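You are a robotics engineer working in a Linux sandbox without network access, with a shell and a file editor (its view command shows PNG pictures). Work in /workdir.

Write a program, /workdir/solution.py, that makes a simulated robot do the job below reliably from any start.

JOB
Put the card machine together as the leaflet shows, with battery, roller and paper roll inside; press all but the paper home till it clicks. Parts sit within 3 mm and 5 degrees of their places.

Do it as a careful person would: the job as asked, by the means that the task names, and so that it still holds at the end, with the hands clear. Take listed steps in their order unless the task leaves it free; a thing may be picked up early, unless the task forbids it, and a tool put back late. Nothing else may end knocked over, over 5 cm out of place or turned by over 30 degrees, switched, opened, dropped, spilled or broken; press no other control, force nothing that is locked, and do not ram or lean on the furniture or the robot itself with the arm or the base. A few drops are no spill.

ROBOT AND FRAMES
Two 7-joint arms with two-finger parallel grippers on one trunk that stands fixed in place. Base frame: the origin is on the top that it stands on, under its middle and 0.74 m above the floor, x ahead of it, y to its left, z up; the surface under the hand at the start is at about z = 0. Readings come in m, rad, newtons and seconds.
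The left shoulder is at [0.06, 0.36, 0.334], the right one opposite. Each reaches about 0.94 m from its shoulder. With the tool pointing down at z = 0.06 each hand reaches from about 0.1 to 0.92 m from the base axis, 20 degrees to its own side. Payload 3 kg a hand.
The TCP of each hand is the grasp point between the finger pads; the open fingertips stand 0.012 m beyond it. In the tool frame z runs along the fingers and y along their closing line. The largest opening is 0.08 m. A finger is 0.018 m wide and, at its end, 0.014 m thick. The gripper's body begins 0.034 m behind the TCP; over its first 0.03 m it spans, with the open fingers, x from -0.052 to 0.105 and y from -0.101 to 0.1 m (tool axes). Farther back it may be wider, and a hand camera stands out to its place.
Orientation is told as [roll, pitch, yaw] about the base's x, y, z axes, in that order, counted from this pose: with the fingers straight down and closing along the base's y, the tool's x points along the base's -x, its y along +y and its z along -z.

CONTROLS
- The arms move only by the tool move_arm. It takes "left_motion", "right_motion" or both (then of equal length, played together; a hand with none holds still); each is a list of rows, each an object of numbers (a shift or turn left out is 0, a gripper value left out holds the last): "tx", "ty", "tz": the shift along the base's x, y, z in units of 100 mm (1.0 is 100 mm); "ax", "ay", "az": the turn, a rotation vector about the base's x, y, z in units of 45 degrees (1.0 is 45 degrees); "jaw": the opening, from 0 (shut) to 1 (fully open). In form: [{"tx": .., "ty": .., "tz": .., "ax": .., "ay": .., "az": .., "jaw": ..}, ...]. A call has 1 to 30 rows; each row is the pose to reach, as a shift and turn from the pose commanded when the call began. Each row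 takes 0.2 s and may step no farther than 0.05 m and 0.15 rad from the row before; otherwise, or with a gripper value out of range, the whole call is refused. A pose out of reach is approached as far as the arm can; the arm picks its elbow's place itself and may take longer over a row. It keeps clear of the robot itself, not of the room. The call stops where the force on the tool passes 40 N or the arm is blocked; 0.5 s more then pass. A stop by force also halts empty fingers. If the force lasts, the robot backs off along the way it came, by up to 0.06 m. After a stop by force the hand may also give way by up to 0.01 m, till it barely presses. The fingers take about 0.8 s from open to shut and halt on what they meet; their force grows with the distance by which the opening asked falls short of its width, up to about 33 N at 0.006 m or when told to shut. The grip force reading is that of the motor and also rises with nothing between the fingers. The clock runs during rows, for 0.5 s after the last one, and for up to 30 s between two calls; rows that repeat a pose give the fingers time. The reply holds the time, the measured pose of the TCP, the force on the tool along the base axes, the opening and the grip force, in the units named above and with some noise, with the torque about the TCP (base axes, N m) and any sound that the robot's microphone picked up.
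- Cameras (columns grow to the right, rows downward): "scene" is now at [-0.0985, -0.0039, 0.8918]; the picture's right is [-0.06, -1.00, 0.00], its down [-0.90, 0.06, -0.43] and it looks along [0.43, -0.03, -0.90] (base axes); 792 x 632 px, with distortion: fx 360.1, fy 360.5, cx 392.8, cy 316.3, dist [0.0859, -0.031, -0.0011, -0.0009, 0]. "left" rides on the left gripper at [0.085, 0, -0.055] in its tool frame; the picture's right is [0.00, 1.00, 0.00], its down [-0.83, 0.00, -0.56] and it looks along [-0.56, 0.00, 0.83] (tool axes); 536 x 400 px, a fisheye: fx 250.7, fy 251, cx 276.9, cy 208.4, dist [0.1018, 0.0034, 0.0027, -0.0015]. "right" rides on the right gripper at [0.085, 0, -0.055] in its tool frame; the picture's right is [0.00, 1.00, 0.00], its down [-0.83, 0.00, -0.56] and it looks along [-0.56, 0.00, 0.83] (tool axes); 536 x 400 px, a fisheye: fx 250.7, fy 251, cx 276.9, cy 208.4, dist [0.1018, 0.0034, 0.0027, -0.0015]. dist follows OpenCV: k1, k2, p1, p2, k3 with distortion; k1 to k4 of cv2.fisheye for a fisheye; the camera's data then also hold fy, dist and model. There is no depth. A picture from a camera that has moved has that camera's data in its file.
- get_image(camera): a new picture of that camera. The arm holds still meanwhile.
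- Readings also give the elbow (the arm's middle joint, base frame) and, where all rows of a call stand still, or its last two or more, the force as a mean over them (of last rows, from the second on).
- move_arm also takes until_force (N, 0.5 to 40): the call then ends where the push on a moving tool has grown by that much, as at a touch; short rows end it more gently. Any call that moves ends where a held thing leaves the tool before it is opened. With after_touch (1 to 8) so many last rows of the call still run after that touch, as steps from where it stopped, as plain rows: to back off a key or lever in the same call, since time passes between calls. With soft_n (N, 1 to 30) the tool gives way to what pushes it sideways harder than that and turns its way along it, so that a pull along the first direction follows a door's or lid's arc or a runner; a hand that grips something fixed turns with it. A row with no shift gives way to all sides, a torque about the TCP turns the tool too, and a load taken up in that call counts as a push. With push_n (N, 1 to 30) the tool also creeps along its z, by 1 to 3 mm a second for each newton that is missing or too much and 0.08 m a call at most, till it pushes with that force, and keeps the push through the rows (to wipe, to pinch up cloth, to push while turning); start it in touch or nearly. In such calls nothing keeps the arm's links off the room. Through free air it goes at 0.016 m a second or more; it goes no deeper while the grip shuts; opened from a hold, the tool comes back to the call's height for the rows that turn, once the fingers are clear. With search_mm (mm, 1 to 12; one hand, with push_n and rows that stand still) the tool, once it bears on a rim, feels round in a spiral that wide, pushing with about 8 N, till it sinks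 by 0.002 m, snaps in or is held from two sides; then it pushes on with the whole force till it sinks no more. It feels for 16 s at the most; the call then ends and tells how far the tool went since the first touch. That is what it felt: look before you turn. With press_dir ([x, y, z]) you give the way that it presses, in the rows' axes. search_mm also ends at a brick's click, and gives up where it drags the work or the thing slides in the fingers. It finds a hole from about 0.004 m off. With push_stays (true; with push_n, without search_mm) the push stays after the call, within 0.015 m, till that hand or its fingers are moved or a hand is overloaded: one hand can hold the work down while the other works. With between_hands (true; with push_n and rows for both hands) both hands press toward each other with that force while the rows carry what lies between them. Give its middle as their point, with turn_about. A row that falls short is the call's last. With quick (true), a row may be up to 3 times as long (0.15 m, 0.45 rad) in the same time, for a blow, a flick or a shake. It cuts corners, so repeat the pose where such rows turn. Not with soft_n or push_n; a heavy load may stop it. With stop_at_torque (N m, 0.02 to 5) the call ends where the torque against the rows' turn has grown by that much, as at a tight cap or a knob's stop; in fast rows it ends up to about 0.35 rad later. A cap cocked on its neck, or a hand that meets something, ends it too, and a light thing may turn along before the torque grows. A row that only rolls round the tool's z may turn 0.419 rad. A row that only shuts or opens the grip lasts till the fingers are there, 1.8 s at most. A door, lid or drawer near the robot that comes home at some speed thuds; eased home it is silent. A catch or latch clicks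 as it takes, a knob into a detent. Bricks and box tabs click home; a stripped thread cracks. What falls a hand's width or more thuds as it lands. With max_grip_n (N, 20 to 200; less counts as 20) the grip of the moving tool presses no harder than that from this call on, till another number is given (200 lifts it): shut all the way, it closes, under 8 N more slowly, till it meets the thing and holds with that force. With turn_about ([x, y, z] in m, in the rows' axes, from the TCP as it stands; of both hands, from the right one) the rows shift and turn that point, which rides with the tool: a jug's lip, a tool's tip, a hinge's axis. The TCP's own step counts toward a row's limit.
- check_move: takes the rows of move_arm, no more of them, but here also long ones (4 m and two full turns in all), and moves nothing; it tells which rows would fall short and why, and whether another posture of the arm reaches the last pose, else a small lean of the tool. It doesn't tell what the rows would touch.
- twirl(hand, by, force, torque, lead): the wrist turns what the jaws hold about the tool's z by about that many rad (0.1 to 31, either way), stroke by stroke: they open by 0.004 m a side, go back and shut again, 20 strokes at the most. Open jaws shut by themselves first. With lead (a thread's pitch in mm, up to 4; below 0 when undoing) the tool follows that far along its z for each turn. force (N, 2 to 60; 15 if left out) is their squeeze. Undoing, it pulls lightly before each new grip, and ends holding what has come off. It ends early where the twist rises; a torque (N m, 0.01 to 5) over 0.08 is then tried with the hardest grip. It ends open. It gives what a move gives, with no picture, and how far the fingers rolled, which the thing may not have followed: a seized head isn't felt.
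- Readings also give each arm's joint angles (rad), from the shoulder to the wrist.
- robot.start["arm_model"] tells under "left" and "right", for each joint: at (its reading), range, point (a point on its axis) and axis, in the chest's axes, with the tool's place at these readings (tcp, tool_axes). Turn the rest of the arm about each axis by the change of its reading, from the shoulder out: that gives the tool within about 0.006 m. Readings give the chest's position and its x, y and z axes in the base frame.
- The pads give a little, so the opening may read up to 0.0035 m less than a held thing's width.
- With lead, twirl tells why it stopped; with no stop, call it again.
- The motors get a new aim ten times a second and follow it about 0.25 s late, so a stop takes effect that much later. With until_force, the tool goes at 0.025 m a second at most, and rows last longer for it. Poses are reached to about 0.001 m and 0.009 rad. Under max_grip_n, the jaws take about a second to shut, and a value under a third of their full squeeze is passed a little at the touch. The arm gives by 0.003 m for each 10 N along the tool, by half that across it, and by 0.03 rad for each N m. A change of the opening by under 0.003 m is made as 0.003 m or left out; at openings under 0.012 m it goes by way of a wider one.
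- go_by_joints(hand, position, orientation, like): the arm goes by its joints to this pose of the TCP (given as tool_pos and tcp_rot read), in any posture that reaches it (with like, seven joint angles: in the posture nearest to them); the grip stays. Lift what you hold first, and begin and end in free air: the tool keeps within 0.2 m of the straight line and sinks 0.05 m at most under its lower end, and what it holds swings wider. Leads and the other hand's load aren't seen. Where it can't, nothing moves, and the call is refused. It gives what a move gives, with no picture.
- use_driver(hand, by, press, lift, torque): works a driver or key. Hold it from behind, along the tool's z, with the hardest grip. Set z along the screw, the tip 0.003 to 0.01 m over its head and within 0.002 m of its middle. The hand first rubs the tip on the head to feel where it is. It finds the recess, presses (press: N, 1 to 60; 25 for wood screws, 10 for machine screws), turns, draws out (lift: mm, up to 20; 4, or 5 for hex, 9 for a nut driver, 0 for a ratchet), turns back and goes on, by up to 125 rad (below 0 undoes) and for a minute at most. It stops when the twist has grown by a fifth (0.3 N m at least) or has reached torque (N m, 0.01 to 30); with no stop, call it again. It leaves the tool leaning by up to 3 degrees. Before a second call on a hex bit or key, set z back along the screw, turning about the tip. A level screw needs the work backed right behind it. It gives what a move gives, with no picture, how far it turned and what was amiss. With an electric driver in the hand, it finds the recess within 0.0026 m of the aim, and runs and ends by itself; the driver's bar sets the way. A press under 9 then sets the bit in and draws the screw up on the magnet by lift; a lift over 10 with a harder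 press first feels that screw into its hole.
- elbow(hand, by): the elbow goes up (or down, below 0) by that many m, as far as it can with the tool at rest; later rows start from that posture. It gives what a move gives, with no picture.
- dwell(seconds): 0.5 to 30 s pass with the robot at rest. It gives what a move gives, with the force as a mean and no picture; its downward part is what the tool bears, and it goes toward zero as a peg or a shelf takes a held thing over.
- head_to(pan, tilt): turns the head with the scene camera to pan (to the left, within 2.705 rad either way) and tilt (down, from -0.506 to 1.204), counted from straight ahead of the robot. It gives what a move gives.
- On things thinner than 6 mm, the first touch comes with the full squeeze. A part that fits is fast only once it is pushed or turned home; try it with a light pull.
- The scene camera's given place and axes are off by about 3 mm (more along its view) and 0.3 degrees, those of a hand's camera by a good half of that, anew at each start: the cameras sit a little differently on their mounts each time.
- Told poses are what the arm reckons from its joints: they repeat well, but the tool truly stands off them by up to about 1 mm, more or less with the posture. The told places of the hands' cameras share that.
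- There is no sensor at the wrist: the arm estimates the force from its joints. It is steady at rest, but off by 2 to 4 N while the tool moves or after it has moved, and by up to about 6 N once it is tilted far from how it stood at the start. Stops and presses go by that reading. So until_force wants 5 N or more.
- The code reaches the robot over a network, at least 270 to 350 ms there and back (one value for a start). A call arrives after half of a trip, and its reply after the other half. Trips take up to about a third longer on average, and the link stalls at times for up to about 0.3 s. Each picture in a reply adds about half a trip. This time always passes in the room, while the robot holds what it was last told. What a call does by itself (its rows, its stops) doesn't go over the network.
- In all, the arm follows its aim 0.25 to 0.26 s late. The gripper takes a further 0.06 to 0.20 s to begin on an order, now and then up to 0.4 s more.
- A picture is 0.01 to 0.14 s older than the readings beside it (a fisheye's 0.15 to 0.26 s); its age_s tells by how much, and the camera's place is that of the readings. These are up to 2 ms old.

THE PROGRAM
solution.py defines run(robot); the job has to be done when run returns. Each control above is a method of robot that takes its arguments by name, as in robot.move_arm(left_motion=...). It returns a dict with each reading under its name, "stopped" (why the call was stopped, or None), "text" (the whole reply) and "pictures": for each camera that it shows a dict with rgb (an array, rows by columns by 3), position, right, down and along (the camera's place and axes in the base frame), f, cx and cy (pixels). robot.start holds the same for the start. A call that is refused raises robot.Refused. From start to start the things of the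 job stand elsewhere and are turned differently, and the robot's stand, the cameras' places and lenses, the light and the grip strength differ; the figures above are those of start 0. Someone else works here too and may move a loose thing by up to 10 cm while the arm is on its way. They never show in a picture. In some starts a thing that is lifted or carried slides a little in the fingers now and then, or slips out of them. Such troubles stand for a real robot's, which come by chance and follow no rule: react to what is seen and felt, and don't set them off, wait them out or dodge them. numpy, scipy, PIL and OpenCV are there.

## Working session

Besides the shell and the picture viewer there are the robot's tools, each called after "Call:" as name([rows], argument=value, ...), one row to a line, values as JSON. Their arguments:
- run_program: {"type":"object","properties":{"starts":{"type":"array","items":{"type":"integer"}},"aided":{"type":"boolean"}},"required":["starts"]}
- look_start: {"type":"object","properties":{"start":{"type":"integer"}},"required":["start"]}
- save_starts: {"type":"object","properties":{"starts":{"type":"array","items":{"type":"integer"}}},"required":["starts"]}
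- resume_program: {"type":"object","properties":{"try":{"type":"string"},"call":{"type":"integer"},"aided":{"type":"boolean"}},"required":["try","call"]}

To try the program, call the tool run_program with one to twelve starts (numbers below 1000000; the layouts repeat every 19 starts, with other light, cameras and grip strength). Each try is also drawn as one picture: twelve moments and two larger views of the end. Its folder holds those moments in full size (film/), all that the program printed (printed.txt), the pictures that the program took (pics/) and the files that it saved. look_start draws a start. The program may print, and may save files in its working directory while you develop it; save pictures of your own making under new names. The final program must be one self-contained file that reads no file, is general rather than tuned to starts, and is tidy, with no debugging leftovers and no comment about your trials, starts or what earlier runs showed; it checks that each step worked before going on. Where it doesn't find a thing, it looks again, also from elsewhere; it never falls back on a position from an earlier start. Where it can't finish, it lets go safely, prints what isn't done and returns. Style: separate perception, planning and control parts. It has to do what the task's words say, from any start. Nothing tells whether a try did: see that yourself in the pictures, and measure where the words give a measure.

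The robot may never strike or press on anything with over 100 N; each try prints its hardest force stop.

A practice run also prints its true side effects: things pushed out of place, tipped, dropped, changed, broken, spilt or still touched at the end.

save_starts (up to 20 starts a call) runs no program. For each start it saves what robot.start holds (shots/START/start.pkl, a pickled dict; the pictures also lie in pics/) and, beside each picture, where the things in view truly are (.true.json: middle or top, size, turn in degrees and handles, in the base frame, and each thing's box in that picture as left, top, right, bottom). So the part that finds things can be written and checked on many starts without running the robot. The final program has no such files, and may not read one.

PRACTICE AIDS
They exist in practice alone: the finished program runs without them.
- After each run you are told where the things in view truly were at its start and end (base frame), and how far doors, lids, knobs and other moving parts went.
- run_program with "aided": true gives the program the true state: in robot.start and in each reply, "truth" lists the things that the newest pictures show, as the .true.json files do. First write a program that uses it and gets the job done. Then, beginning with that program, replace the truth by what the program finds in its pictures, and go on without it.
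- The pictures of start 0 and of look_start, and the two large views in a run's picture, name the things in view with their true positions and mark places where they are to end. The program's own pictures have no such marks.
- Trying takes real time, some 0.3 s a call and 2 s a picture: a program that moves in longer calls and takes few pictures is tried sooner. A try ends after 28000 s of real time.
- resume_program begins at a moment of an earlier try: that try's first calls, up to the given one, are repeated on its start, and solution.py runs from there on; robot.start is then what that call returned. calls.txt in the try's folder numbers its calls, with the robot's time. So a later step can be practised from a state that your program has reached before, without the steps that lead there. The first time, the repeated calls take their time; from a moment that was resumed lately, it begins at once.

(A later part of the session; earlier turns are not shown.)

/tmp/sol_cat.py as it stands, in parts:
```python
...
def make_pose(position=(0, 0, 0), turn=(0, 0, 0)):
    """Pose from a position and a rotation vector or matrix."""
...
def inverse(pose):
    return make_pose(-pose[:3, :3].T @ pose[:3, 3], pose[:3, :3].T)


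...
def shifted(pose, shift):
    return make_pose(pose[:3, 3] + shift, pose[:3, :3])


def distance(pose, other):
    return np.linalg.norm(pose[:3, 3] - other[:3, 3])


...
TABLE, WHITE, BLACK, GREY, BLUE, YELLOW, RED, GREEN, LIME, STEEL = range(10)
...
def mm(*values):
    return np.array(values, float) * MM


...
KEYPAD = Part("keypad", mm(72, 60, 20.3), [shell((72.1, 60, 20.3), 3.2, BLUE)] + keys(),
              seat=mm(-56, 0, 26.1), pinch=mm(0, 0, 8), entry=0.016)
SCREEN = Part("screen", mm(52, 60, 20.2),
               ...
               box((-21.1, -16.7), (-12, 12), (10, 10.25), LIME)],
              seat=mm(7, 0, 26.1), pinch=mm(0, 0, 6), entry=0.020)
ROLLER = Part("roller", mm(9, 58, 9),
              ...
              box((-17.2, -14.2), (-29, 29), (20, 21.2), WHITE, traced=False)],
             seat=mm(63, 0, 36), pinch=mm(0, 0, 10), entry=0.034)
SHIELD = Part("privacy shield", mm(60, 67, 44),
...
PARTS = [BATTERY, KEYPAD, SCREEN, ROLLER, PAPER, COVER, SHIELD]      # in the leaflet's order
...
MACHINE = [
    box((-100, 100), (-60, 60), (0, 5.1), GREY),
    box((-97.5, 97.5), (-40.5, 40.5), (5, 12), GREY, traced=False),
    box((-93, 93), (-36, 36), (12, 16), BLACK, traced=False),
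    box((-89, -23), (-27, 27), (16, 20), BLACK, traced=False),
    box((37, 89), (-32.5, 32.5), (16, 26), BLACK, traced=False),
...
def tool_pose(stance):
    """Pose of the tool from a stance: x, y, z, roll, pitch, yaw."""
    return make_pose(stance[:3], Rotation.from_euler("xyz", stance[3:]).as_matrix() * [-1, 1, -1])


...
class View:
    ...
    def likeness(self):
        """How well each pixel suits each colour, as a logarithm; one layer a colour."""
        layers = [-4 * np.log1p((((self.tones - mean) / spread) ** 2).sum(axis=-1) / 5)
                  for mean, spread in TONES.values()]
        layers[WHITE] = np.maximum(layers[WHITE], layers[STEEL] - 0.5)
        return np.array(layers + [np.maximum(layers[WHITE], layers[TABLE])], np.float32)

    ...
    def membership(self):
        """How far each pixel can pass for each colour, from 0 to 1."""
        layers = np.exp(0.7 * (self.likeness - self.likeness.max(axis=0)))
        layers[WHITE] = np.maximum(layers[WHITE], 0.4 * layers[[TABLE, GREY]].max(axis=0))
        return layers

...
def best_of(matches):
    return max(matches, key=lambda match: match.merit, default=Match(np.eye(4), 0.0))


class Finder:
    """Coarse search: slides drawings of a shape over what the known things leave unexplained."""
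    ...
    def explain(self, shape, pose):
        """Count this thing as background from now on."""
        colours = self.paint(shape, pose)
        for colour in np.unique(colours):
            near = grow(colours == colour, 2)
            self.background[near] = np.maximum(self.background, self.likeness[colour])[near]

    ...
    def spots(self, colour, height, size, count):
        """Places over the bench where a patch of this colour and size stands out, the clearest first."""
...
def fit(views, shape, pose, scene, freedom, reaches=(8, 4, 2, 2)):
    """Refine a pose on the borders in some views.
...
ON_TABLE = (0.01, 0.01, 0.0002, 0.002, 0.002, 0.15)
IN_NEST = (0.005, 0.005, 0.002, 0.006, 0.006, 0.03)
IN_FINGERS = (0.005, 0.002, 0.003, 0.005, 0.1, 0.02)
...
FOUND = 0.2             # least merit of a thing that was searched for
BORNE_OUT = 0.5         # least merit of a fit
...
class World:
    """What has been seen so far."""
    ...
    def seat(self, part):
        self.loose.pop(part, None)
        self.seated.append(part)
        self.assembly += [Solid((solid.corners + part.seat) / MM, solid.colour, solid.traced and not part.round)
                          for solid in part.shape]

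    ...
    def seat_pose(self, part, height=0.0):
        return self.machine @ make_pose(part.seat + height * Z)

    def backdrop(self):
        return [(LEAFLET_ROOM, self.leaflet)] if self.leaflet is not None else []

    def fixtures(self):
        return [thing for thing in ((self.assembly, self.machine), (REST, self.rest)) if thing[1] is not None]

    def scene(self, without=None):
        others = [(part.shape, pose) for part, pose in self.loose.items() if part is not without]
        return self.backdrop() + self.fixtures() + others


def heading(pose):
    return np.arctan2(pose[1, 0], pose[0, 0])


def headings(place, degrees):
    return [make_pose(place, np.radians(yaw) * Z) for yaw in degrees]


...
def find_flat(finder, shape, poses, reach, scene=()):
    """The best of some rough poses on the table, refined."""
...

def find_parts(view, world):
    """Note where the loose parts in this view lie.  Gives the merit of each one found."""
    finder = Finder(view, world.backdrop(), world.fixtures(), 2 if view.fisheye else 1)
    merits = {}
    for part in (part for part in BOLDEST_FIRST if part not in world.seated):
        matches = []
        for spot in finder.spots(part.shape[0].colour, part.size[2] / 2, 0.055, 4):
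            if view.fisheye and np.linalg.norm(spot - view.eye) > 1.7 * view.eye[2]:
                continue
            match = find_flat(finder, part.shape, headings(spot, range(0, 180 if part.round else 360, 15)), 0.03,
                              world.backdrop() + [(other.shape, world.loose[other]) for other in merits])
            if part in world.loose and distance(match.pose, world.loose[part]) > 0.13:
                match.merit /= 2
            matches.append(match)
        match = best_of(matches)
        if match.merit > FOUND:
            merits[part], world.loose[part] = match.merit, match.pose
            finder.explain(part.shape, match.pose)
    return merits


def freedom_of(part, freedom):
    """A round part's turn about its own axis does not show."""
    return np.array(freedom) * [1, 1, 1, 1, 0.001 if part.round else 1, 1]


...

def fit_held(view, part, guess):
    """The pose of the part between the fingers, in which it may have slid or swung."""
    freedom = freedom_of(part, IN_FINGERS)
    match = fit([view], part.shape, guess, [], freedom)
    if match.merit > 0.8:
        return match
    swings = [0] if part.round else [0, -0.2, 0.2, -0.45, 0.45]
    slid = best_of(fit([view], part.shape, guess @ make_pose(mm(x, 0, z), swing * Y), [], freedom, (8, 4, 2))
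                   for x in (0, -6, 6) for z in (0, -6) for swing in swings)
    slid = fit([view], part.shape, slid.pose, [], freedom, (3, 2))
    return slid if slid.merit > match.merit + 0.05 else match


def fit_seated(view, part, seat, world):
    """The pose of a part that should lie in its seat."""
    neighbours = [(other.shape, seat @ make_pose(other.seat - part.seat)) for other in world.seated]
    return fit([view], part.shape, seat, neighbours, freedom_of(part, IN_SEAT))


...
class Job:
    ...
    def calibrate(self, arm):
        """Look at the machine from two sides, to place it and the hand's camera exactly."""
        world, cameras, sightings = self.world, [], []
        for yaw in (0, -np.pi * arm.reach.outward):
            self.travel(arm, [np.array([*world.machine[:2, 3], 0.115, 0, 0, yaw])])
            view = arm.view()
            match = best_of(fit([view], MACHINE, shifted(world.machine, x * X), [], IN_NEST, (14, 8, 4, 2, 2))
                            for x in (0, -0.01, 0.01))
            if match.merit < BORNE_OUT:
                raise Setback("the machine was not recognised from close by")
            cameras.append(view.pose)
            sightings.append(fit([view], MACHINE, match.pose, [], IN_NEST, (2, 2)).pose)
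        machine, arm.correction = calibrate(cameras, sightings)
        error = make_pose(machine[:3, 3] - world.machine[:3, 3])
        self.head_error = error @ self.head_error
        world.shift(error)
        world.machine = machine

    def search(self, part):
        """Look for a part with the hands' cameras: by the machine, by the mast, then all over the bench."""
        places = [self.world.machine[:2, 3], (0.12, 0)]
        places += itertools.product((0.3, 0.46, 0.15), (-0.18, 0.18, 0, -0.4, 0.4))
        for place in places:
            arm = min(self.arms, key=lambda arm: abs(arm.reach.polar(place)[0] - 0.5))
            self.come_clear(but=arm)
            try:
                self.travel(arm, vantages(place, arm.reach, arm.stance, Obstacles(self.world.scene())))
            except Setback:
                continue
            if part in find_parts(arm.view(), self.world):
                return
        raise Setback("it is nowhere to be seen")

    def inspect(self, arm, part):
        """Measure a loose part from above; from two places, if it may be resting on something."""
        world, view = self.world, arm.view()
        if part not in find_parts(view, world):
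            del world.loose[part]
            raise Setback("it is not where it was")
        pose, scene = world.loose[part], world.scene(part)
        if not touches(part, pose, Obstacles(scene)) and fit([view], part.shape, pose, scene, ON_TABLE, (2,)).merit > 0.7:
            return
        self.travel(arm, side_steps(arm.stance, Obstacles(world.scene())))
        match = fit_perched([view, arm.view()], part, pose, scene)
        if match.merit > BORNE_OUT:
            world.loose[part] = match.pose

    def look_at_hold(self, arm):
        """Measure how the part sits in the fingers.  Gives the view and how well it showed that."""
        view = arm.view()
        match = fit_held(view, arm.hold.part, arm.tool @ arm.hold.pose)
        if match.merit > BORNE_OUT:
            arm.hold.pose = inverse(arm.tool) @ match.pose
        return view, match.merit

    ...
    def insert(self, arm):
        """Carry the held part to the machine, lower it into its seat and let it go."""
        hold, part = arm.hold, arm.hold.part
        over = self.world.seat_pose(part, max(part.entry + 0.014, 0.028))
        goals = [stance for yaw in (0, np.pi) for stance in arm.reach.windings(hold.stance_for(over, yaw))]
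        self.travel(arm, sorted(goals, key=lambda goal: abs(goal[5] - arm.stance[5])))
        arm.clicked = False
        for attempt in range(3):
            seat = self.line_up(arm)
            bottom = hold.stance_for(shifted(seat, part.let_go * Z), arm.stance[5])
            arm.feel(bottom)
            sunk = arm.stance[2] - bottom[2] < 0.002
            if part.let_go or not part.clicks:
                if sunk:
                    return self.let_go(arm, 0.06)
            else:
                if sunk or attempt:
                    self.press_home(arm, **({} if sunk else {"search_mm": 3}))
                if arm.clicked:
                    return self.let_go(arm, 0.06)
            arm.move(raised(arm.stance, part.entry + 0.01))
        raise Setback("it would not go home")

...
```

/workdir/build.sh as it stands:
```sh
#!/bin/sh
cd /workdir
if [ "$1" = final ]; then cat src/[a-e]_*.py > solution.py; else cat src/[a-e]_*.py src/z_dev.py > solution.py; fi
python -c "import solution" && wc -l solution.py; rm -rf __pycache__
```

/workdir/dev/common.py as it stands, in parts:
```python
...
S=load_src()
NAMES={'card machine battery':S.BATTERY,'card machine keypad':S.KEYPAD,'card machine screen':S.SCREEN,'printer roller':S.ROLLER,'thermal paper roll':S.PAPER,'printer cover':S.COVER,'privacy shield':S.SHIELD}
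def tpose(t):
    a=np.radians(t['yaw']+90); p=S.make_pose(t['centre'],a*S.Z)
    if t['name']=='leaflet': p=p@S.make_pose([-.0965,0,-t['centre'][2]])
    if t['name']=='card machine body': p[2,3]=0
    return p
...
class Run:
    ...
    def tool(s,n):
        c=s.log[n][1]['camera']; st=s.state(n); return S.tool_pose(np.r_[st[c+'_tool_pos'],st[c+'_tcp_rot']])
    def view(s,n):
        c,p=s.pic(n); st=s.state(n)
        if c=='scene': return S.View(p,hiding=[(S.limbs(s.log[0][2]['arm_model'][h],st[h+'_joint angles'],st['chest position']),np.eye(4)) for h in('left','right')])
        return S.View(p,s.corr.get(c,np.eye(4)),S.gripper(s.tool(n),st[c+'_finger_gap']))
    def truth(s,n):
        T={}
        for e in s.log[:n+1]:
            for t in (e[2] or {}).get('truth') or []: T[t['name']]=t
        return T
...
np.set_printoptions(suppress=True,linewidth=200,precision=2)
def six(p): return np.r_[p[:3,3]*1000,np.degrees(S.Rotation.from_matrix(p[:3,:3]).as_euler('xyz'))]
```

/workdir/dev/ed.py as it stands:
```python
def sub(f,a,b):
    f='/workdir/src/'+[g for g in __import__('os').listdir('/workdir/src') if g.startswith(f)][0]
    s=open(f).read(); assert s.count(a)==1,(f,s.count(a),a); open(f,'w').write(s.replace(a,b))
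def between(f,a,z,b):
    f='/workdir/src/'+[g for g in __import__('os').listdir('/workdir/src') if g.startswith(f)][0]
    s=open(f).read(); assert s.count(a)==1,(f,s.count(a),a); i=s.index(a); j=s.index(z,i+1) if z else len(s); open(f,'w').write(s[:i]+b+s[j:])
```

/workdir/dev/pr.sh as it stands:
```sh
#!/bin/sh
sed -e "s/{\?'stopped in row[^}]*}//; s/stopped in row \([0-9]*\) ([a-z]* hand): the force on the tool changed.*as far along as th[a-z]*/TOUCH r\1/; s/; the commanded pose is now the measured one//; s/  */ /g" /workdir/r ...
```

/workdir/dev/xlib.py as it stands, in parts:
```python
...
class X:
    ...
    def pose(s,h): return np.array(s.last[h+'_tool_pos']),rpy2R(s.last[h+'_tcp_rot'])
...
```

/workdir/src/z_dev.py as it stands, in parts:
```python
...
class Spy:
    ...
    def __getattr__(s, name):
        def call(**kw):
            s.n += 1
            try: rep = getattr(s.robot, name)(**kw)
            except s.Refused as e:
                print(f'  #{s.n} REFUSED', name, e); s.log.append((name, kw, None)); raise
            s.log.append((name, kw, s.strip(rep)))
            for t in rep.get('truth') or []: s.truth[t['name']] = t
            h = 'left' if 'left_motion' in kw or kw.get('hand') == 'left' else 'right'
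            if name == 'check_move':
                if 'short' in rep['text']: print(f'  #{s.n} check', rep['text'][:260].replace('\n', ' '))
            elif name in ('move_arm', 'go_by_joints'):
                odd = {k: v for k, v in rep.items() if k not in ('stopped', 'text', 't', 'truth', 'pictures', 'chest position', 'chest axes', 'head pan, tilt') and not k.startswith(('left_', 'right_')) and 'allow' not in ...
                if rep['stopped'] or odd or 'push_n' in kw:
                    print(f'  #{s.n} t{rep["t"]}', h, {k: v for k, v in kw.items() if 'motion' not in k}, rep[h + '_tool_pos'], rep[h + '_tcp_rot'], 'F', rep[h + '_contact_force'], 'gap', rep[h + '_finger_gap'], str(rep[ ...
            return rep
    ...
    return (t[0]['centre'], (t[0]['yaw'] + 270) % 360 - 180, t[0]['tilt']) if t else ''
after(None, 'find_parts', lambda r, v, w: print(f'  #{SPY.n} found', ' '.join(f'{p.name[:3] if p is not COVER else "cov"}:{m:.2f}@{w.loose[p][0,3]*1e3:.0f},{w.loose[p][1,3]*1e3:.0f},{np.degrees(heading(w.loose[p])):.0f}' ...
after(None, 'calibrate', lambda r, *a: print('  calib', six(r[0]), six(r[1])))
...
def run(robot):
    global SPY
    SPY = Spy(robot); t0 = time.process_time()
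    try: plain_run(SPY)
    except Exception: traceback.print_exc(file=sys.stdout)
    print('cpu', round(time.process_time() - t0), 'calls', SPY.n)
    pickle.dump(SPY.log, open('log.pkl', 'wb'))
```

View /workdir/v/a.png

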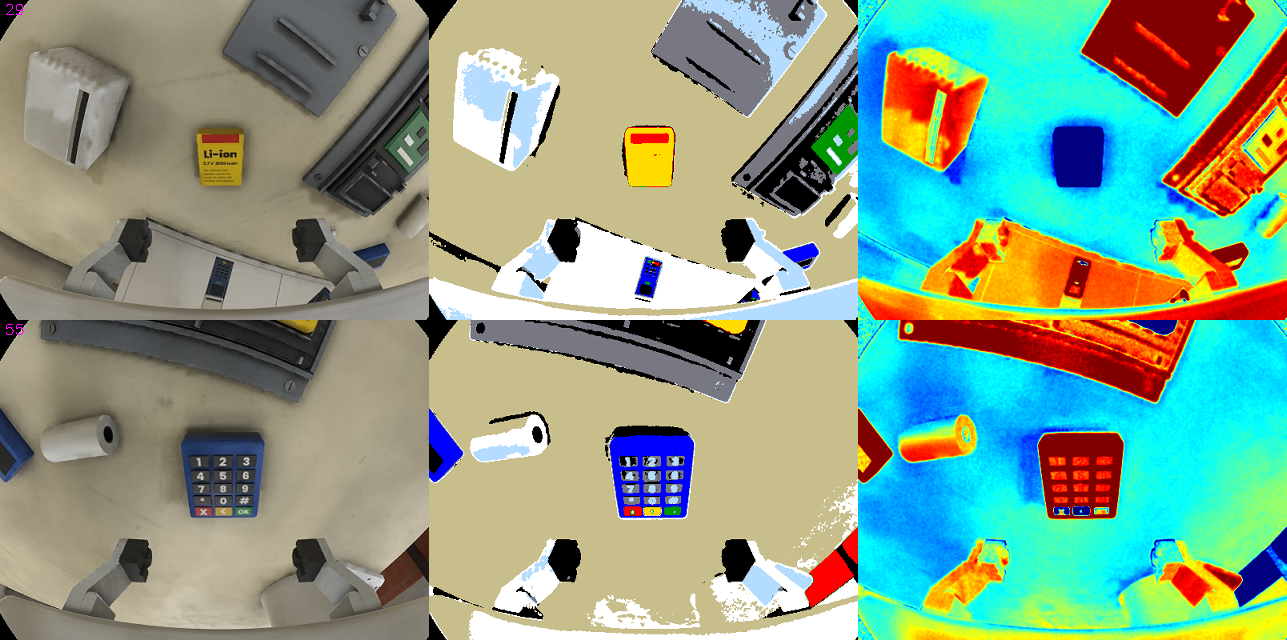

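```bash
cd /workdir/dev && python - <<'E'
from ed import *
sub('b','''        layers[WHITE] = np.maximum(layers[WHITE], layers[STEEL] - 0.5)
''','')
sub('b','''        layers[WHITE] = np.maximum(layers[WHITE], 0.4 * layers[[TABLE, GREY]].max(axis=0))
''','''        layers[WHITE] = np.max([layers[WHITE], layers[STEEL], 0.4 * layers[TABLE], 0.4 * layers[GREY]], axis=0)
''')
between('c','def find_parts','def freedom_of','''def find_parts(view, world, wanted=PARTS):
    """Note where the loose parts in this view lie.  Gives the merit of each one found.

    What is known of a part that is not wanted gives way only to a clear sighting close to it.
    """
    finder = Finder(view, world.backdrop(), world.fixtures(), 2 if view.fisheye else 1)
    merits, found = {}, []
    for part in (part for part in BOLDEST_FIRST if part not in world.seated):
        matches = []
        for spot in finder.spots(part.shape[0].colour, part.size[2] / 2, 0.055, 4):
            if view.fisheye and np.linalg.norm(spot - view.eye) > 1.7 * view.eye[2]:
                continue
            poses = headings(spot, range(0, 180 if part.round else 360, 15))
            match = find_flat(finder, part.shape, poses, 0.03, world.backdrop() + found)
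            if part in world.loose and distance(match.pose, world.loose[part]) > 0.13:
                match.merit /= 2
            matches.append(match)
        match = best_of(matches)
        if match.merit > FOUND:
            finder.explain(part.shape, match.pose)
            found.append((part.shape, match.pose))
            if part in wanted or match.merit > BORNE_OUT:
                merits[part], world.loose[part] = match.merit, match.pose
    return merits


''')
between('c','def fit_held','def fit_seated','''def fit_held(view, part, guess, scene):
    """The pose of the part between the fingers, in which it may have slid or swung."""
    freedom = freedom_of(part, IN_FINGERS)
    match = fit([view], part.shape, guess, scene, freedom / 4, (3, 2, 2))
    if match.merit > 0.85:
        return match
    swings = [0] if part.round else [0, -0.2, 0.2, -0.45, 0.45]
    slid = best_of(fit([view], part.shape, guess @ make_pose(mm(x, 0, z), swing * Y), scene, freedom, (8, 4, 2))
                   for x in (0, -6, 6) for z in (0, -6) for swing in swings)
    slid = fit([view], part.shape, slid.pose, scene, freedom, (3, 2))
    return slid if slid.merit > match.merit + 0.08 else match


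''')
sub('e','fit_held(view, arm.hold.part, arm.tool @ arm.hold.pose)','fit_held(view, arm.hold.part, arm.tool @ arm.hold.pose, self.world.seated_parts())')
sub('c','''    def scene(self, without=None):''','''    def seated_parts(self):
        return [(part.shape, self.seat_pose(part)) for part in self.seated]

    def scene(self, without=None):''')
sub('e','if part in find_parts(arm.view(), self.world):','if part in find_parts(arm.view(), self.world, [part]):')
sub('e','if part not in find_parts(view, world):','if part not in find_parts(view, world, [part]):')
sub('e','bottom[2] < 0.002','bottom[2] < 0.003')
sub('a','seat=mm(-56, 0, 26.1)','seat=mm(-56, 0, 26.7)')
sub('a','seat=mm(7, 0, 26.1)','seat=mm(7, 0, 26.6)')
sub('a','seat=mm(63, 0, 36)','seat=mm(63, 0, 36.5)')
sub('z',"lambda r, v, w: print(f'  #{SPY.n} found'","lambda r, v, w, *a: print(f'  #{SPY.n} found'")
E
cat > t_hold.py <<'E'
from common import *
import re,time
R=Run(sys.argv[1]); part=None; prev=None; only=set(map(int,sys.argv[2:]))
for l in open(R.dir+'/printed.txt'):
    m=re.match(r'  #(\d+) grasp (.*?) (left|right)',l)
    if m: part=[p for p in S.PARTS if p.name==m[2]][0]; prev=None
    m=re.match(r'  #(\d+) hold \[(.*)\] (.*)',l)
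    if m:
        n=int(m[1]); v=R.view(n); T=R.truth(n); w=S.World(); w.machine=tpose(T['card machine body'])
        for nm,p in NAMES.items():
            if p is not part and np.linalg.norm(w.seat_pose(p)[:3,3]-T[nm]['centre'])<.004: w.seat(p)
        t=tpose([T[k] for k in NAMES if NAMES[k] is part][0])
        if prev is None:
            prev=S.inverse(R.tool(n))@t; h=S.tool_pose(np.zeros(6))@prev
            prev=S.tool_pose(np.zeros(6))@S.make_pose([h[0,3],0,-part.pinch[2]],np.round(S.heading(h)/np.pi)*np.pi*S.Z)
        if only and n not in only: continue
        t0=time.time(); f=S.fit_held(v,part,R.tool(n)@prev,w.seated_parts()); prev=S.inverse(R.tool(n))@f.pose
        g=S.fit([v],part.shape,f.pose@S.make_pose(turn=np.pi*S.Z),[],S.IN_FINGERS,(3,2))
        print(n,part.name[:9],six(S.tool_pose(np.zeros(6))@prev).round(1),round(f.merit,2),f.votes,g.votes,'err',six(S.inverse(t)@f.pose)[:3].round(1),'was',m[3],round(time.time()-t0,1))
E
python t_hold.py 006
```

```text
35 battery [ -0.1   0.2 -10.5   0.   -0.1 180. ] 0.99 181 109 err [-1.  -0.6  0.4] was 0.99 0.2
38 battery [ -0.2   0.3 -10.6   0.   -0.3 180. ] 0.99 181 114 err [-0.3  0.1  0.7] was 1.0 0.2
40 battery [ -0.3   0.7 -10.7  -0.   -0.2 179.9] 0.99 189 127 err [-0.2 -0.2 -0.4] was 0.99 0.2
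61 keypad [  -0.1    0.    -7.6   -0.     0.1 -180. ] 0.97 540 226 err [ 0.4 -0.6 -0.5] was 0.97 0.3
64 keypad [   0.1    0.4   -8.    -0.     0.1 -179.9] 0.97 534 129 err [ 0.5  0.1 -0.4] was 0.97 0.3
66 keypad [   0.1    0.5   -7.9   -0.     0.  -179.9] 0.97 522 147 err [ 0.8  0.1 -0.7] was 0.96 0.3
69 keypad [  -0.2    0.4   -7.8   -0.    -0.  -179.9] 0.97 526 150 err [ 0.4 -0.2 -0.5] was 0.97 0.3
71 keypad [  -0.3    0.5   -7.9   -0.     0.  -179.9] 0.96 506 143 err [ 0.3 -0.4 -0.1] was 0.96 0.3
91 screen [ -0.8  -0.   -5.2  -0.   -0.1 180. ] 0.97 377 59 err [-0.1 -0.3  1.1] was 0.98 0.2
95 screen [ -1.2   0.4  -5.2  -0.   -0.5 180. ] 0.93 335 65 err [0.2 0.2 0.3] was 0.94 0.2
97 screen [ -1.3   0.2  -5.1  -0.   -0.5 180. ] 0.96 358 61 err [0.9 0.3 0.8] was 0.96 0.2
100 screen [ -1.3   0.3  -5.   -0.   -0.6 179.9] 0.94 346 75 err [0.9 0.6 1. ] was 0.93 0.2
102 screen [ -1.5   0.3  -5.1  -0.   -0.6 179.9] 0.97 368 65 err [1.  0.1 0.5] was 0.95 0.2
121 roller [  0.   -0.1  -9.5  -0.    0.  180. ] 0.97 105 107 err [-1.3 -0.5  0.7] was 0.95 0.2
124 roller [ -0.   -0.1  -9.5  -0.   -0.  180. ] 0.78 63 59 err [-0.4 -0.4  1.1] was 0.75 0.4
126 roller [  0.1  -0.   -9.4  -0.   -0.  180. ] 0.81 69 63 err [-1.2 -0.5  0.8] was 0.41 0.3
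149 paper rol [-0.4  0.3 -4.5 -0.   0.  -0. ] 0.98 157 158 err [-0.1  0.2  1.1] was 0.97 0.2
152 paper rol [-0.6  0.1 -4.4  0.   0.  -0. ] 0.99 163 163 err [0.3 0.4 1.5] was 0.94 0.2
154 paper rol [-0.7  0.  -4.4  0.   0.  -0. ] 1.0 167 163 err [0.8 0.6 1.3] was 1.0 0.2
173 printer c [ -16.8    0.5   -9.6   -0.     0.1 -180. ] 0.84 244 88 err [ 0.5 -0.6  0.7] was 0.51 1.3
194 printer c [ -0.1   0.5  -9.9  -0.   -0.2 180. ] 0.81 170 138 err [ 0.2 -0.6  0.6] was 0.66 1.2
197 printer c [ -0.3   0.3 -10.   -0.   -0.3 180. ] 0.83 175 58 err [ 1.  -0.   0.3] was 0.58 0.9
199 printer c [ -0.1   0.8  -9.9  -0.   -0.3 179.9] 0.96 245 112 err [-0.1 -0.2  0.8] was 0.65 0.2
201 printer c [ -0.5   0.5  -9.9  -0.   -0.3 179.9] 0.95 243 120 err [ 0.7 -0.2  0.5] was 0.65 0.2
208 printer c [ -0.5   0.2  -9.5  -0.   -0.5 179.9] 0.97 252 120 err [ 0.5 -0.7  0.4] was 0.66 0.2
210 printer c [ -0.4   0.3  -9.6  -0.   -0.5 179.9] 0.96 248 124 err [ 0.3 -0.7  1.1] was 0.65 0.2
217 printer c [ -0.5   0.7  -9.6  -0.   -0.7 179.9] 0.96 246 118 err [ 0.2 -0.7  0.4] was 0.64 0.2
219 printer c [ -0.4   0.6  -9.5  -0.   -0.8 179.9] 0.95 244 123 err [ 0.2 -0.6  0.9] was 0.65 0.2
221 printer c [ -0.2   0.6  -9.4  -0.   -0.8 179.9] 0.97 252 125 err [ 0.1 -1.   0.2] was 0.65 0.2
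245 printer c [  -0.2    0.    -8.1    0.    -0.1 -179.8] 0.95 239 116 err [-0.9 -0.5  1.3] was 0.95 1.1
249 printer c [  -0.2    0.2   -8.3    0.    -0.2 -179.8] 0.81 142 186 err [0.3 0.8 0.9] was 0.7 1.0
251 printer c [  -0.4    0.    -8.4    0.    -0.3 -179.8] 0.88 168 212 err [0.3 0.2 0.5] was 0.73 0.1
253 printer c [  -0.4   -0.1   -8.5    0.    -0.3 -179.8] 0.85 157 180 err [0.6 0.8 1. ] was 0.71 0.1
256 printer c [   0.2    0.3   -8.2    0.     0.1 -179.8] 0.89 178 144 err [-0.   0.8  1. ] was 0.83 0.2
258 printer c [  -0.1    0.1   -8.3    0.     0.  -179.8] 0.81 136 174 err [0.2 0.4 1.1] was 0.73 0.9
260 printer c [  -0.     0.2   -8.3    0.     0.2 -179.8] 0.83 149 178 err [0.2 0.8 0.7] was 0.73 1.2
262 printer c [  -0.     0.2   -8.2    0.     0.2 -179.8] 0.86 160 170 err [-0.   0.6  0.6] was 0.69 0.2
264 printer c [   0.1    0.1   -8.2    0.     0.2 -179.8] 0.85 155 158 err [0.9 0.2 1.4] was 0.68 1.1
284 privacy s [   5.5   -0.    -7.1    0.    -0.2 -180. ] 0.99 253 -58 err [-0.7 -0.2  1. ] was 1.0 0.2
288 privacy s [   5.3    0.1   -7.2    0.    -0.2 -180. ] 1.0 233 -76 err [0.6 0.5 0.4] was 1.0 0.2
290 privacy s [  5.2   0.3  -7.3   0.   -0.2 180. ] 1.0 226 -70 err [0.1 0.2 0.2] was 0.98 0.2
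```

```bash
cd /workdir/dev && python - <<'E'
from ed import *
sub('z','''def six(p)''','''import builtins
LOG = []
def print(*a):
    line = ' '.join(map(str, a)); LOG.append(line)
    if not line.startswith(' ') and not line.endswith('is in.'): builtins.print(line)
def six(p)''')
sub('z','''traceback.print_exc(file=sys.stdout)''','''print(traceback.format_exc())''')
sub('z','''    pickle.dump(SPY.log''','''    open('dev.txt', 'w').write('\\n'.join(LOG) + '\\n')
    pickle.dump(SPY.log''')
sub('z',"str(rep['stopped'])[:150], odd)","'TOUCH' if 'as much as was asked' in str(rep['stopped']) else str(rep['stopped'])[:170], odd or '')")
sub('e','''            match = best_of(fit([view], MACHINE, shifted(world.machine, x * X), [], IN_NEST, (14, 8, 4, 2, 2))''','''            match = best_of(fit([view], MACHINE, shifted(world.machine, x * X), [], FIRST_SIGHT, (14, 8, 4, 2, 2))''')
sub('e','''MACHINE, match.pose, [], IN_NEST, (2, 2))''','''MACHINE, match.pose, [], FIRST_SIGHT, (2, 2))''')
sub('c','''IN_NEST = (''','''FIRST_SIGHT = (0.008, 0.008, 0.005, 0.006, 0.006, 0.03)
IN_NEST = (''')
E
cp ../runs/006_start1/printed.txt ../runs/006_start1/dev.txt; sed -i 's/printed.txt/dev.txt/' pr.sh common.py t_hold.py; cd .. && ./build.sh
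```

```text
1520 solution.py
```

Call:
run_program(starts=[0,2,3,7,8,18], aided=true)

```text
start 0: the program ran to its end; ended at 503 s after 231 calls; force stops 0; side effects: none; picture: runs/007_start0/film.png
truly, at the start (base frame, m): thermal paper roll middle [0.2, -0.23, 0.015], turned 141.0 degrees; card machine battery middle [0.486, -0.025, 0.006], turned 48.0 degrees; card machine keypad middle [0.274, 0.236, 0.011], turned 24.0 degrees; card machine screen middle [0.463, 0.067, 0.01], turned -58.0 degrees; printer roller middle [0.379, 0.098, 0.004], turned -117.0 degrees; printer cover middle [0.303, -0.388, 0.02], turned 79.0 degrees; privacy shield middle [0.456, -0.149, 0.022], turned -89.0 degrees; leaflet middle [0.654, 0.031, 0.133], turned -93.0 degrees; card machine body middle [0.321, -0.05, 0.017], turned -90.0 degrees
truly, at the end (base frame, m): card machine keypad middle [0.266, -0.049, 0.027], turned -90.0 degrees; card machine screen middle [0.329, -0.049, 0.026], turned -90.0 degrees; printer cover middle [0.385, -0.049, 0.036], turned -90.0 degrees; privacy shield middle [0.27, -0.049, 0.038], turned -90.0 degrees; wall charger pack middle [0.398, 0.965, 0.053], turned -87.0 degrees
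The card machine is together.
cpu 76 calls 231

start 2: the program ran to its end; ended at 659 s after 247 calls; force stops 0; side effects: none; picture: runs/007_start2/film.png
truly, at the start (base frame, m): thermal paper roll middle [0.462, 0.023, 0.015], turned 136.0 degrees; card machine battery middle [0.248, 0.262, 0.006], turned 53.0 degrees; card machine keypad middle [0.286, 0.445, 0.011], turned -140.0 degrees; card machine screen middle [0.371, 0.275, 0.01], turned 44.0 degrees; printer roller middle [0.466, -0.082, 0.004], turned -152.0 degrees; printer cover middle [0.411, -0.206, 0.02], turned -93.0 degrees; privacy shield middle [0.269, -0.181, 0.022], turned -172.0 degrees; leaflet middle [0.653, 0.061, 0.133], turned -90.0 degrees; card machine body middle [0.321, 0.1, 0.017], turned -90.0 degrees
truly, at the end (base frame, m): thermal paper roll middle [0.462, 0.023, 0.015], turned 136.0 degrees; card machine keypad middle [0.265, 0.094, 0.03], turned -90.0 degrees; card machine screen middle [0.328, 0.094, 0.029], turned -91.0 degrees; printer roller middle [0.36, 0.22, 0.004], turned -56.0 degrees; printer cover middle [0.411, -0.206, 0.02], turned -93.0 degrees; privacy shield middle [0.269, -0.181, 0.022], turned -172.0 degrees
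The screen: it would not go home.
The screen: it slipped out of the fingers.
The roller: it would not go home.
The roller: it is not where it was.
The roller: it is not where it was.
The roller: it is not where it was.
The roller: it is not where it was.
The roller: it is not where it was.
The roller: it is not where it was.
The roller: it is not where it was.
Not done: roller, paper roll, printer cover, privacy shield.
cpu 121 calls 247

start 3: the program ran to its end; ended at 755 s after 302 calls; force stops 1, the hardest at 46 N; side effects: none; picture: runs/007_start3/film.png
truly, at the start (base frame, m): thermal paper roll middle [0.249, -0.123, 0.017], turned -15.0 degrees; card machine battery middle [0.16, -0.111, 0.006], turned 12.0 degrees; card machine keypad middle [0.179, 0.246, 0.011], turned 8.0 degrees; card machine screen middle [0.442, 0.108, 0.01], turned -39.0 degrees; printer roller middle [0.323, 0.079, 0.004], turned -156.0 degrees; printer cover middle [0.482, -0.242, 0.02], turned -142.0 degrees; privacy shield middle [0.28, -0.38, 0.022], turned 96.0 degrees; leaflet middle [0.655, -0.069, 0.133], turned -86.0 degrees; card machine body middle [0.321, -0.05, 0.017], turned -90.0 degrees
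truly, at the end (base frame, m): card machine keypad middle [0.265, -0.05, 0.027], turned -90.0 degrees; card machine screen middle [0.328, -0.05, 0.026], turned -90.0 degrees; printer cover middle [0.384, -0.05, 0.036], turned -90.0 degrees; privacy shield middle [0.282, -0.197, 0.038], turned -19.0 degrees
The keypad: it slipped out of the fingers.
The keypad: it is not where it was.
The privacy shield: it slipped out of the fingers.
The privacy shield: it is not where it was.
The privacy shield: it is not where it was.
The privacy shield: it is not where it was.
The privacy shield: it is not where it was.
The privacy shield: it is not where it was.
The privacy shield: it is not where it was.
The privacy shield: it is not where it was.
Not done: privacy shield.
cpu 130 calls 302

start 7: the program ran to its end; ended at 751 s after 351 calls; force stops 0; side effects: none; picture: runs/007_start7/film.png
truly, at the start (base frame, m): thermal paper roll middle [0.351, 0.186, 0.015], turned -63.0 degrees; card machine battery middle [0.163, 0.192, 0.006], turned 134.0 degrees; card machine keypad middle [0.265, 0.266, 0.011], turned 97.0 degrees; card machine screen middle [0.499, 0.208, 0.01], turned 17.0 degrees; printer roller middle [0.262, 0.134, 0.008], turned -86.0 degrees; printer cover middle [0.156, -0.06, 0.02], turned 100.0 degrees; privacy shield middle [0.138, -0.184, 0.022], turned -49.0 degrees; leaflet middle [0.663, -0.05, 0.133], turned -89.0 degrees; card machine body middle [0.321, 0.05, 0.017], turned -90.0 degrees
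truly, at the end (base frame, m): card machine keypad middle [0.265, 0.05, 0.027], turned -90.0 degrees; card machine screen middle [0.328, 0.049, 0.026], turned -90.0 degrees; printer cover middle [0.384, 0.049, 0.036], turned -90.0 degrees; privacy shield middle [0.269, 0.049, 0.038], turned -90.0 degrees
The battery: it would not go home.
The printer cover: it slipped out of the fingers.
The printer cover: it slipped out of the fingers.
The card machine is together.
cpu 113 calls 351

start 8: the program ran to its end; ended at 555 s after 241 calls; force stops 0; side effects: none; picture: runs/007_start8/film.png
truly, at the start (base frame, m): thermal paper roll middle [0.089, -0.051, 0.015], turned -28.0 degrees; card machine battery middle [0.422, 0.122, 0.006], turned -17.0 degrees; card machine keypad middle [0.272, 0.286, 0.011], turned 134.0 degrees; card machine screen middle [0.397, 0.249, 0.01], turned -36.0 degrees; printer roller middle [0.355, 0.031, 0.004], turned -1.0 degrees; printer cover middle [0.409, -0.211, 0.02], turned -160.0 degrees; privacy shield middle [0.379, -0.11, 0.022], turned -158.0 degrees; leaflet middle [0.594, 0.056, 0.133], turned -82.0 degrees; card machine body middle [0.271, 0.1, 0.017], turned -90.0 degrees
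truly, at the end (base frame, m): thermal paper roll middle [0.345, 0.101, 0.035], turned -90.0 degrees; card machine keypad middle [0.215, 0.101, 0.027], turned -90.0 degrees; card machine screen middle [0.278, 0.101, 0.026], turned -90.0 degrees; printer roller middle [0.317, 0.101, 0.025], turned -90.0 degrees; printer cover middle [0.334, 0.101, 0.036], turned -90.0 degrees; privacy shield middle [0.219, 0.101, 0.038], turned -90.0 degrees
The card machine is together.
cpu 90 calls 241

start 18: the program ran to its end; ended at 557 s after 242 calls; force stops 0; side effects: none; picture: runs/007_start18/film.png
truly, at the start (base frame, m): thermal paper roll middle [0.398, -0.121, 0.015], turned 39.0 degrees; card machine battery middle [0.1, -0.035, 0.006], turned 90.0 degrees; card machine keypad middle [0.336, 0.329, 0.011], turned 64.0 degrees; card machine screen middle [0.383, 0.215, 0.01], turned 51.0 degrees; printer roller middle [0.421, -0.02, 0.004], turned 14.0 degrees; printer cover middle [0.398, -0.303, 0.02], turned -114.0 degrees; privacy shield middle [0.204, -0.24, 0.022], turned 10.0 degrees; leaflet middle [0.599, 0.074, 0.133], turned -88.0 degrees
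truly, at the end (base frame, m): card machine keypad middle [0.215, 0.05, 0.027], turned -90.0 degrees; card machine screen middle [0.278, 0.05, 0.026], turned -90.0 degrees; printer cover middle [0.334, 0.051, 0.036], turned -90.0 degrees; privacy shield middle [0.219, 0.05, 0.038], turned -90.0 degrees
The keypad: the fingers met something on their way down.
The card machine is together.
cpu 83 calls 242
```

```bash
cd /workdir && sh dev/pr.sh 007_start2 210 | sed -n 1,110p
```

```text
 #0 found cov:0.52@415,-205,-2 key:0.49@289,446,-48 scr:0.55@375,276,134 bat:0.93@251,262,146 pri:0.71@273,-181,-83 pap:0.76@467,24,45 rol:0.45@469,-82,119
 calib [320.51 100.26 0. 0. 0. 0.01] [-1.43 -0.74 -0.39 -0.06 -0.05 -0.04]
 calib [320.78 99.82 -0. 0. 0. 0.03] [-0.53 0.65 -0.1 0.02 0.04 0.03]
 #26 found cov:0.57@411,-206,-2 scr:0.54@371,275,134 bat:0.94@247,262,146 pri:0.72@269,-181,-80 pap:0.53@463,23,45 rol:0.32@469,-81,119
 #27 grasp battery right [247.05 261.86 16.5 0. -0. 146.2 ] open 0.054 cost 0.3 legs 1 ([0.248, 0.262, 0.006], 143.0, 0)
 #30 found scr:0.64@371,275,134 bat:0.71@248,261,143
 #31 grasp battery right [248.19 261.03 16.49 -0. 0. 142.85] open 0.054 cost 0.3 legs 1 ([0.248, 0.262, 0.006], 143.0, 0)
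 #36 hold [ 2.29 0.56 -10.89 0.01 1.02 -0.04] 1.0
 #39 hold [ 1.9 0.33 -10.73 0.01 0.56 -0.02] 0.99
 rel [-2.75 -0.16 27.87 0.3 -0.15 -0.21] mach [ 2.29 0.15 -0.07 -0.01 0.02 0.04]
 #41 hold [ 1.81 0.36 -10.73 0.01 0.59 -0.03] 0.96
 rel [ 1.72 -0.17 6.41 -0.1 -0.05 0.34] mach [ 0.94 0.23 0.07 -0.01 -0.04 -0. ]
 #43 hold [ 1.59 0.33 -10.76 0.01 0.61 -0.04] 1.0
 rel [-2.02 0.18 6.13 -0.08 -0.07 -0.07] mach [ 2.37 0.44 -0.17 -0.02 -0.01 0. ]
 #45 hold [ 1.66 0.26 -10.7 0.01 0.72 -0.04] 0.99
 rel [ 2.16 0.01 5.73 -0.11 0.07 -0.11] mach [ 0.75 0.24 -0.22 0. -0.04 0.03]
 #47 hold [ 1.65 0.12 -10.59 0.01 0.7 -0.04] 1.0
 rel [-0.16 -0.33 6.47 0.3 0.06 0.19] mach [ 0.66 0.22 -0.04 -0.01 -0.05 0.03]
 #48 t124.6 right {'until_force': 9} [0.2635, 0.1007, 0.0379] [0.003, -0.012, 0.005] F [0.8, -0.3, 2.9] gap 0.035 TOUCH 
 #49 t126.6 right {'push_n': 14} [0.2638, 0.1005, 0.0367] [0.0, -0.009, 0.003] F [-0.9, -3.0, 11.8] gap 0.035 None {'heard': 'snap'}
 rel [-0.44 0.03 -0.11 0.02 0.06 -0.19] mach [ 0.44 -0.03 0.11 -0.02 -0.06 0.19]
 #53 seated [-0.02 0.62 0.02 0.04 0.72 -0.2 ] 0.99 ([0.265, 0.101, 0.026], 0.0, 0)
The battery is in.
 #57 found cov:0.52@411,-206,-2 scr:0.54@371,275,134 pri:0.63@269,-181,-81 pap:0.57@463,23,45 rol:0.33@469,-81,119
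 #58 grasp keypad left [284.71 445.26 18.15 -0. 14.9 -48.04] open 0.078 cost 1.4 legs 1 ([0.286, 0.445, 0.011], -50.0, 0)
 #60 found key:0.56@286,445,-50 scr:0.66@371,274,134
 #61 check left hand would fall short: row 2 (row 2: the arm would meet the robot's body; short by 0.073 m and 0.035 rad; another posture of the arm reaches the last pose)
 #62 grasp keypad left [293.21 435.57 18.14 0. 14.9 -50.05] open 0.078 cost 1.9 legs 1 ([0.286, 0.445, 0.011], -50.0, 0)
 #67 hold [ -9.97 -0.22 -10.28 -0. -14.57 0. ] 0.91
 #70 hold [-10.04 -0.33 -10.16 -0.01 -14.58 0.05] 0.95
 rel [-0.16 -0.13 29.52 0.01 -0.08 -0.12] mach [-0.28 0.04 0.06 -0.01 0. -0.04]
 #72 hold [-10.03 -0.06 -9.94 -0.01 -14.54 0.04] 0.95
 rel [-0.1 0.21 19.56 -0. -0.1 -0.13] mach [-0.2 0.28 0.23 0. 0.05 -0.04]
 #73 t178.0 left {'until_force': 9} [0.2767, 0.1003, 0.0356] [0.0, 0.253, 0.007] F [0.8, -0.4, 1.5] gap 0.0595 TOUCH 
 #74 t180.0 left {'push_n': 14} [0.2767, 0.1, 0.0353] [0.0, 0.257, 0.003] F [0.7, 1.7, 13.9] gap 0.0595 None 
 #75 t182.0 left {'push_n': 22} [0.2766, 0.1004, 0.0339] [0.002, 0.253, 0.003] F [3.0, 3.9, 21.0] gap 0.0595 None {'heard': 'snap'}
 rel [ 0.66 -0.18 -0.42 0.02 0.02 0.03] mach [-0.66 0.18 0.42 -0.02 -0.02 -0.03]
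 #79 seated [-0.33 0.05 0.45 0.2 0.4 0.13] 0.94 ([0.265, 0.1, 0.027], 0.0, 0)
The keypad is in.
 #82 found cov:0.52@411,-206,-2 scr:0.55@371,275,134 pri:0.64@269,-181,-81 pap:0.55@463,24,45 rol:0.33@469,-81,119
 #83 grasp screen left [370.83 275.11 16.1 0. 0. -46.26] open 0.078 cost 0.3 legs 1 ([0.371, 0.275, 0.01], 134.0, 0)
 #85 found scr:0.64@370,275,133
 #86 grasp screen left [370.01 274.79 16.09 -0. 0. -46.51] open 0.078 cost 0.3 legs 1 ([0.371, 0.275, 0.01], 134.0, 0)
 #91 hold [ 0.31 -0.08 -5.35 0. -0.21 -179.97] 0.91
 #94 hold [ 0.13 -0.08 -5.09 0. -0.6 -179.96] 0.93
 rel [ 0.63 -0.7 33.68 0.01 -0.35 0.39] mach [-0.45 0.55 0.33 -0.01 -0.02 -0.05]
 #96 hold [ -0.1 -0.17 -4.92 0. -0.66 -179.93] 0.93
 rel [ 0.15 0.1 23.63 -0.06 0.09 0.02] mach [-0.46 0.41 -0.05 -0.05 -0.06 -0.07]
 #97 t229.4 left {'until_force': 9} [0.3271, 0.1003, 0.0392] [0.002, -0.012, 3.14] F [0.3, -0.2, 1.5] gap 0.0595 TOUCH 
 #99 hold [ -0. -0.16 -5.13 0. -0.76 -179.92] 0.89
 rel [-0.04 -0.11 39.08 -0.11 -0.07 0.01] mach [-0.59 0.43 -0.11 0. -0.01 -0.05]
 #101 hold [ 0.06 -0.13 -5.01 0. -0.72 -179.91] 0.89
 rel [ 0.13 0.28 22.08 -0.11 -0.01 -0.01] mach [-0.62 0.21 -0.08 -0. -0.03 -0.02]
 #102 t236.4 left {'until_force': 9} [0.3276, 0.1003, 0.0456] [0.0, -0.012, 3.14] F [0.6, 0.2, -0.9] gap 0.0595 TOUCH 
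 #103 t247.2 left {'push_n': 14, 'search_mm': 3} [0.328, 0.1033, 0.0374] [0.089, -0.037, 3.127] F [-0.1, -1.4, 2.0] gap 0.0595 stopped in row 6 (left hand): it sank and bears again, or is held from two sides {'
 #104 t264.6 left {'push_n': 22, 'search_mm': 3} [0.3288, 0.1004, 0.0375] [0.096, -0.03, 3.136] F [1.3, 1.3, 7.3] gap 0.0595 None {'the left tool went since the first touch': [0.0005, -0.0028, 0.0002]}
 #105 t281.6 left {'push_n': 30, 'search_mm': 3} [0.3339, 0.0987, 0.0376] [0.094, -0.031, 3.118] F [-5.5, 2.6, 10.9] gap 0.0595 None {'the left tool went since the first touch': [0.0051, -0.0018, 0.0002]}
 #107 hold [ 0.35 -0.13 -4.44 -0. -1.43 -179.91] 0.89
 rel [ 6.95 -3.17 33.76 -5.1 0.62 -2.53] mach [-1.12 0.5 0.22 0. -0.03 -0.02]
 #108 t286.0 left {'until_force': 9} [0.3269, 0.1004, 0.0565] [0.0, -0.023, 3.14] F [1.9, -0.1, 2.1] gap 0.0595 TOUCH 
 #109 hold [ -0.29 -0.05 -4.43 -0. -1.76 -179.93] 0.88
 rel [-0.35 0.19 25.39 -0. -0.42 -0.01] mach [-0.32 0.44 0.08 -0. -0.02 -0.04]
 #110 t288.1 left {'until_force': 9} [0.3268, 0.1002, 0.0556] [0.0, -0.023, 3.14] F [-0.2, -0.2, -0.1] gap 0.0595 TOUCH 
 #111 t293.4 left {'push_n': 14, 'search_mm': 3} [0.3281, 0.1011, 0.0373] [0.087, 0.0, 3.137] F [1.0, -0.2, 1.6] gap 0.0595 stopped in row 6 (left hand): it sank and bears again, or is held from two sides {'the
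 #112 t310.9 left {'push_n': 22, 'search_mm': 3} [0.3282, 0.0987, 0.0373] [0.098, 0.005, 3.124] F [1.2, -1.1, 6.0] gap 0.0595 None {'the left tool went since the first touch': [0.0001, -0.0022, 0.0]}
 #113 t327.9 left {'push_n': 30, 'search_mm': 3} [0.3309, 0.0957, 0.0377] [0.094, 0.005, 3.134] F [-1.4, 1.1, 8.8] gap 0.0595 None {'the left tool went since the first touch': [0.0026, -0.0028, 0.0004]}
The screen: it would not go home.
 #119 t338.1 left {'until_force': 9} [0.3397, 0.2403, 0.0159] [0.002, -0.03, 3.135] F [-0.7, 0.2, 0.4] gap 0.0595 TOUCH 
 #124 found cov:0.56@411,-206,-2 scr:0.62@340,241,-0 pri:0.64@269,-181,-81 pap:0.55@463,24,45 rol:0.32@469,-81,119
 #125 grasp screen left [339.62 240.94 16.1 0. -0. -0.03] open 0.078 cost 0.3 legs 1 ([0.34, 0.24, 0.01], -1.0, 0)
 #127 found scr:0.77@339,240,-1
 #128 grasp screen left [339.06 240.3 16.09 0. 0. -0.66] open 0.078 cost 0.3 legs 1 ([0.34, 0.24, 0.01], -1.0, 0)
 #132 t373.4 left {} [0.3386, 0.2404, 0.0604] [-0.004, 0.004, -0.012] F [-0.5, -2.6, -0.8] gap 0.0254 stopped in row 4 (left hand): the held thing left the tool 
The screen: it slipped out of the fingers.
 #135 found cov:0.52@411,-206,-2 scr:0.58@341,242,14 pri:0.64@269,-181,-81 pap:0.61@461,22,45 rol:0.32@469,-81,119
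 #136 grasp screen left [341.17 242.17 16.1 -0. -0. 13.53] open 0.078 cost 0.3 legs 1 ([0.341, 0.242, 0.01], 12.0, 0)
 #138 found scr:0.72@341,242,12
 #139 grasp screen left [340.74 241.56 16.1 0. 0. 11.51] open 0.078 cost 0.3 legs 1 ([0.341, 0.242, 0.01], 12.0, 0)
 #144 hold [-0.6 -0.01 -5.64 -0. -0.15 0.04] 0.98
 #147 hold [-0.53 -0.01 -5.33 -0. -0.02 0.05] 0.96
 rel [-0.79 -0.42 33.97 0.17 -0.2 0.13] mach [0. 0. 0. 0. 0. 0.]
 #149 hold [-0.79 -0.03 -5.51 -0. -0.03 0.08] 0.94
 rel [-0.09 0.51 22.79 -0.29 0.2 0.16] mach [0. 0. 0. 0. 0. 0.]
 #151 hold [-0.85 -0.24 -5.31 -0.01 -0.03 0.1 ] 0.95
 rel [ 0.49 -0.53 23.68 0.28 -0.21 -0.33] mach [0. 0. 0. 0. 0. 0.]
 #153 hold [-0.61 -0.23 -5.32 -0.01 -0.05 0.12] 0.93
 rel [-0.11 0.13 22.88 -0.18 0.23 0.2 ] mach [0. 0. 0. 0. 0. 0.]
 #154 t418.6 left {'until_force': 9} [0.3286, 0.0997, 0.0412] [-0.009, 0.002, -0.002] F [0.3, 0.3, -1.2] gap 0.0595 TOUCH 
 #156 hold [-0.92 -0.14 -5.64 -0.01 -0.22 0.12] 0.97
 rel [ 0.28 -0.17 39.17 -0.01 0.01 0.09] mach [0. 0. 0. 0. 0. 0.]
 #158 hold [-0.8 -0.23 -5.29 -0.01 -0.2 0.14] 0.94
 rel [-0.1 0.14 23.31 -0.01 0.03 0.11] mach [0. 0. 0. 0. 0. 0.]
 #159 t426.0 left {'until_force': 9} [0.3285, 0.0996, 0.0412] [-0.002, 0.004, -0.002] F [-1.8, -0.7, 2.8] gap 0.0595 TOUCH 
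 #160 t443.2 left {'push_n': 14, 'search_mm': 3} [0.3284, 0.097, 0.0409] [-0.003, -0.004, 0.021] F [2.1, 0.5, 7.2] gap 0.0595 None {'the left tool went since the first touch': [-0.0003, -0.0027, -0.0002]}
 #161 t451.8 left {'push_n': 22, 'search_mm': 3} [0.3281, 0.0937, 0.0361] [-0.034, -0.016, -0.019] F [-1.9, 1.2, 4.3] gap 0.0595 stopped in row 6 (left hand): it sank and bears again, or is held from two sides 
 rel [ 0.12 -0.57 -0.26 -0. -0.16 0.04] mach [-0.12 0.57 0.26 0. 0.16 -0.04]
 #164 seated [ 1.4 0.13 0.66 -1.14 -0.58 1.42] 0.41 ([0.328, 0.093, 0.029], -1.0, 5)
The screen is in.
 #167 found cov:0.53@411,-206,-2 pri:0.64@269,-181,-81 pap:0.55@463,24,45 rol:0.32@469,-81,119
 #168 grasp roller right [469.26 -80.65 14.5 0. 0. -60.94] open 0.076 cost 0.4 legs 1 ([0.466, -0.082, 0.004], -62.0, 0)
 #170 found pap:0.76@462,23,46 rol:0.61@466,-82,119
 #171 grasp roller right [465.96 -82.31 14.5 0. 0. -61.22] open 0.076 cost 0.3 legs 1 ([0.466, -0.082, 0.004], -62.0, 0)
 #176 hold [ -0.35 0.05 -10.31 -0. 0. 179.99] 0.95
 #179 hold [ -0.4 0.13 -10.32 -0. 0. 179.99] 0.73
 rel [ -0.37 0.09 27.78 -0. 0. 179.79] mach [0. 0. 0. 0. 0. 0.]
 #181 hold [ -0.4 0.13 -10.32 -0. 0. 179.99] 0.33
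 rel [ -0.17 -0.21 10.18 -0. 0. 179.79] mach [0. 0. 0. 0. 0. 0.]
 #182 t496.9 right {'until_force': 9} [0.366, 0.0996, 0.0445] [-0.011, 0.0, 0.004] F [-0.7, 1.2, 3.5] gap 0.0567 TOUCH 
 #184 hold [ -0.31 0.19 -10.26 -0. 0. 179.99] 0.68
 rel [ -0.19 -0.25 26.94 0.52 0. -179.81] mach [0. 0. 0. 0. 0. 0.]
```

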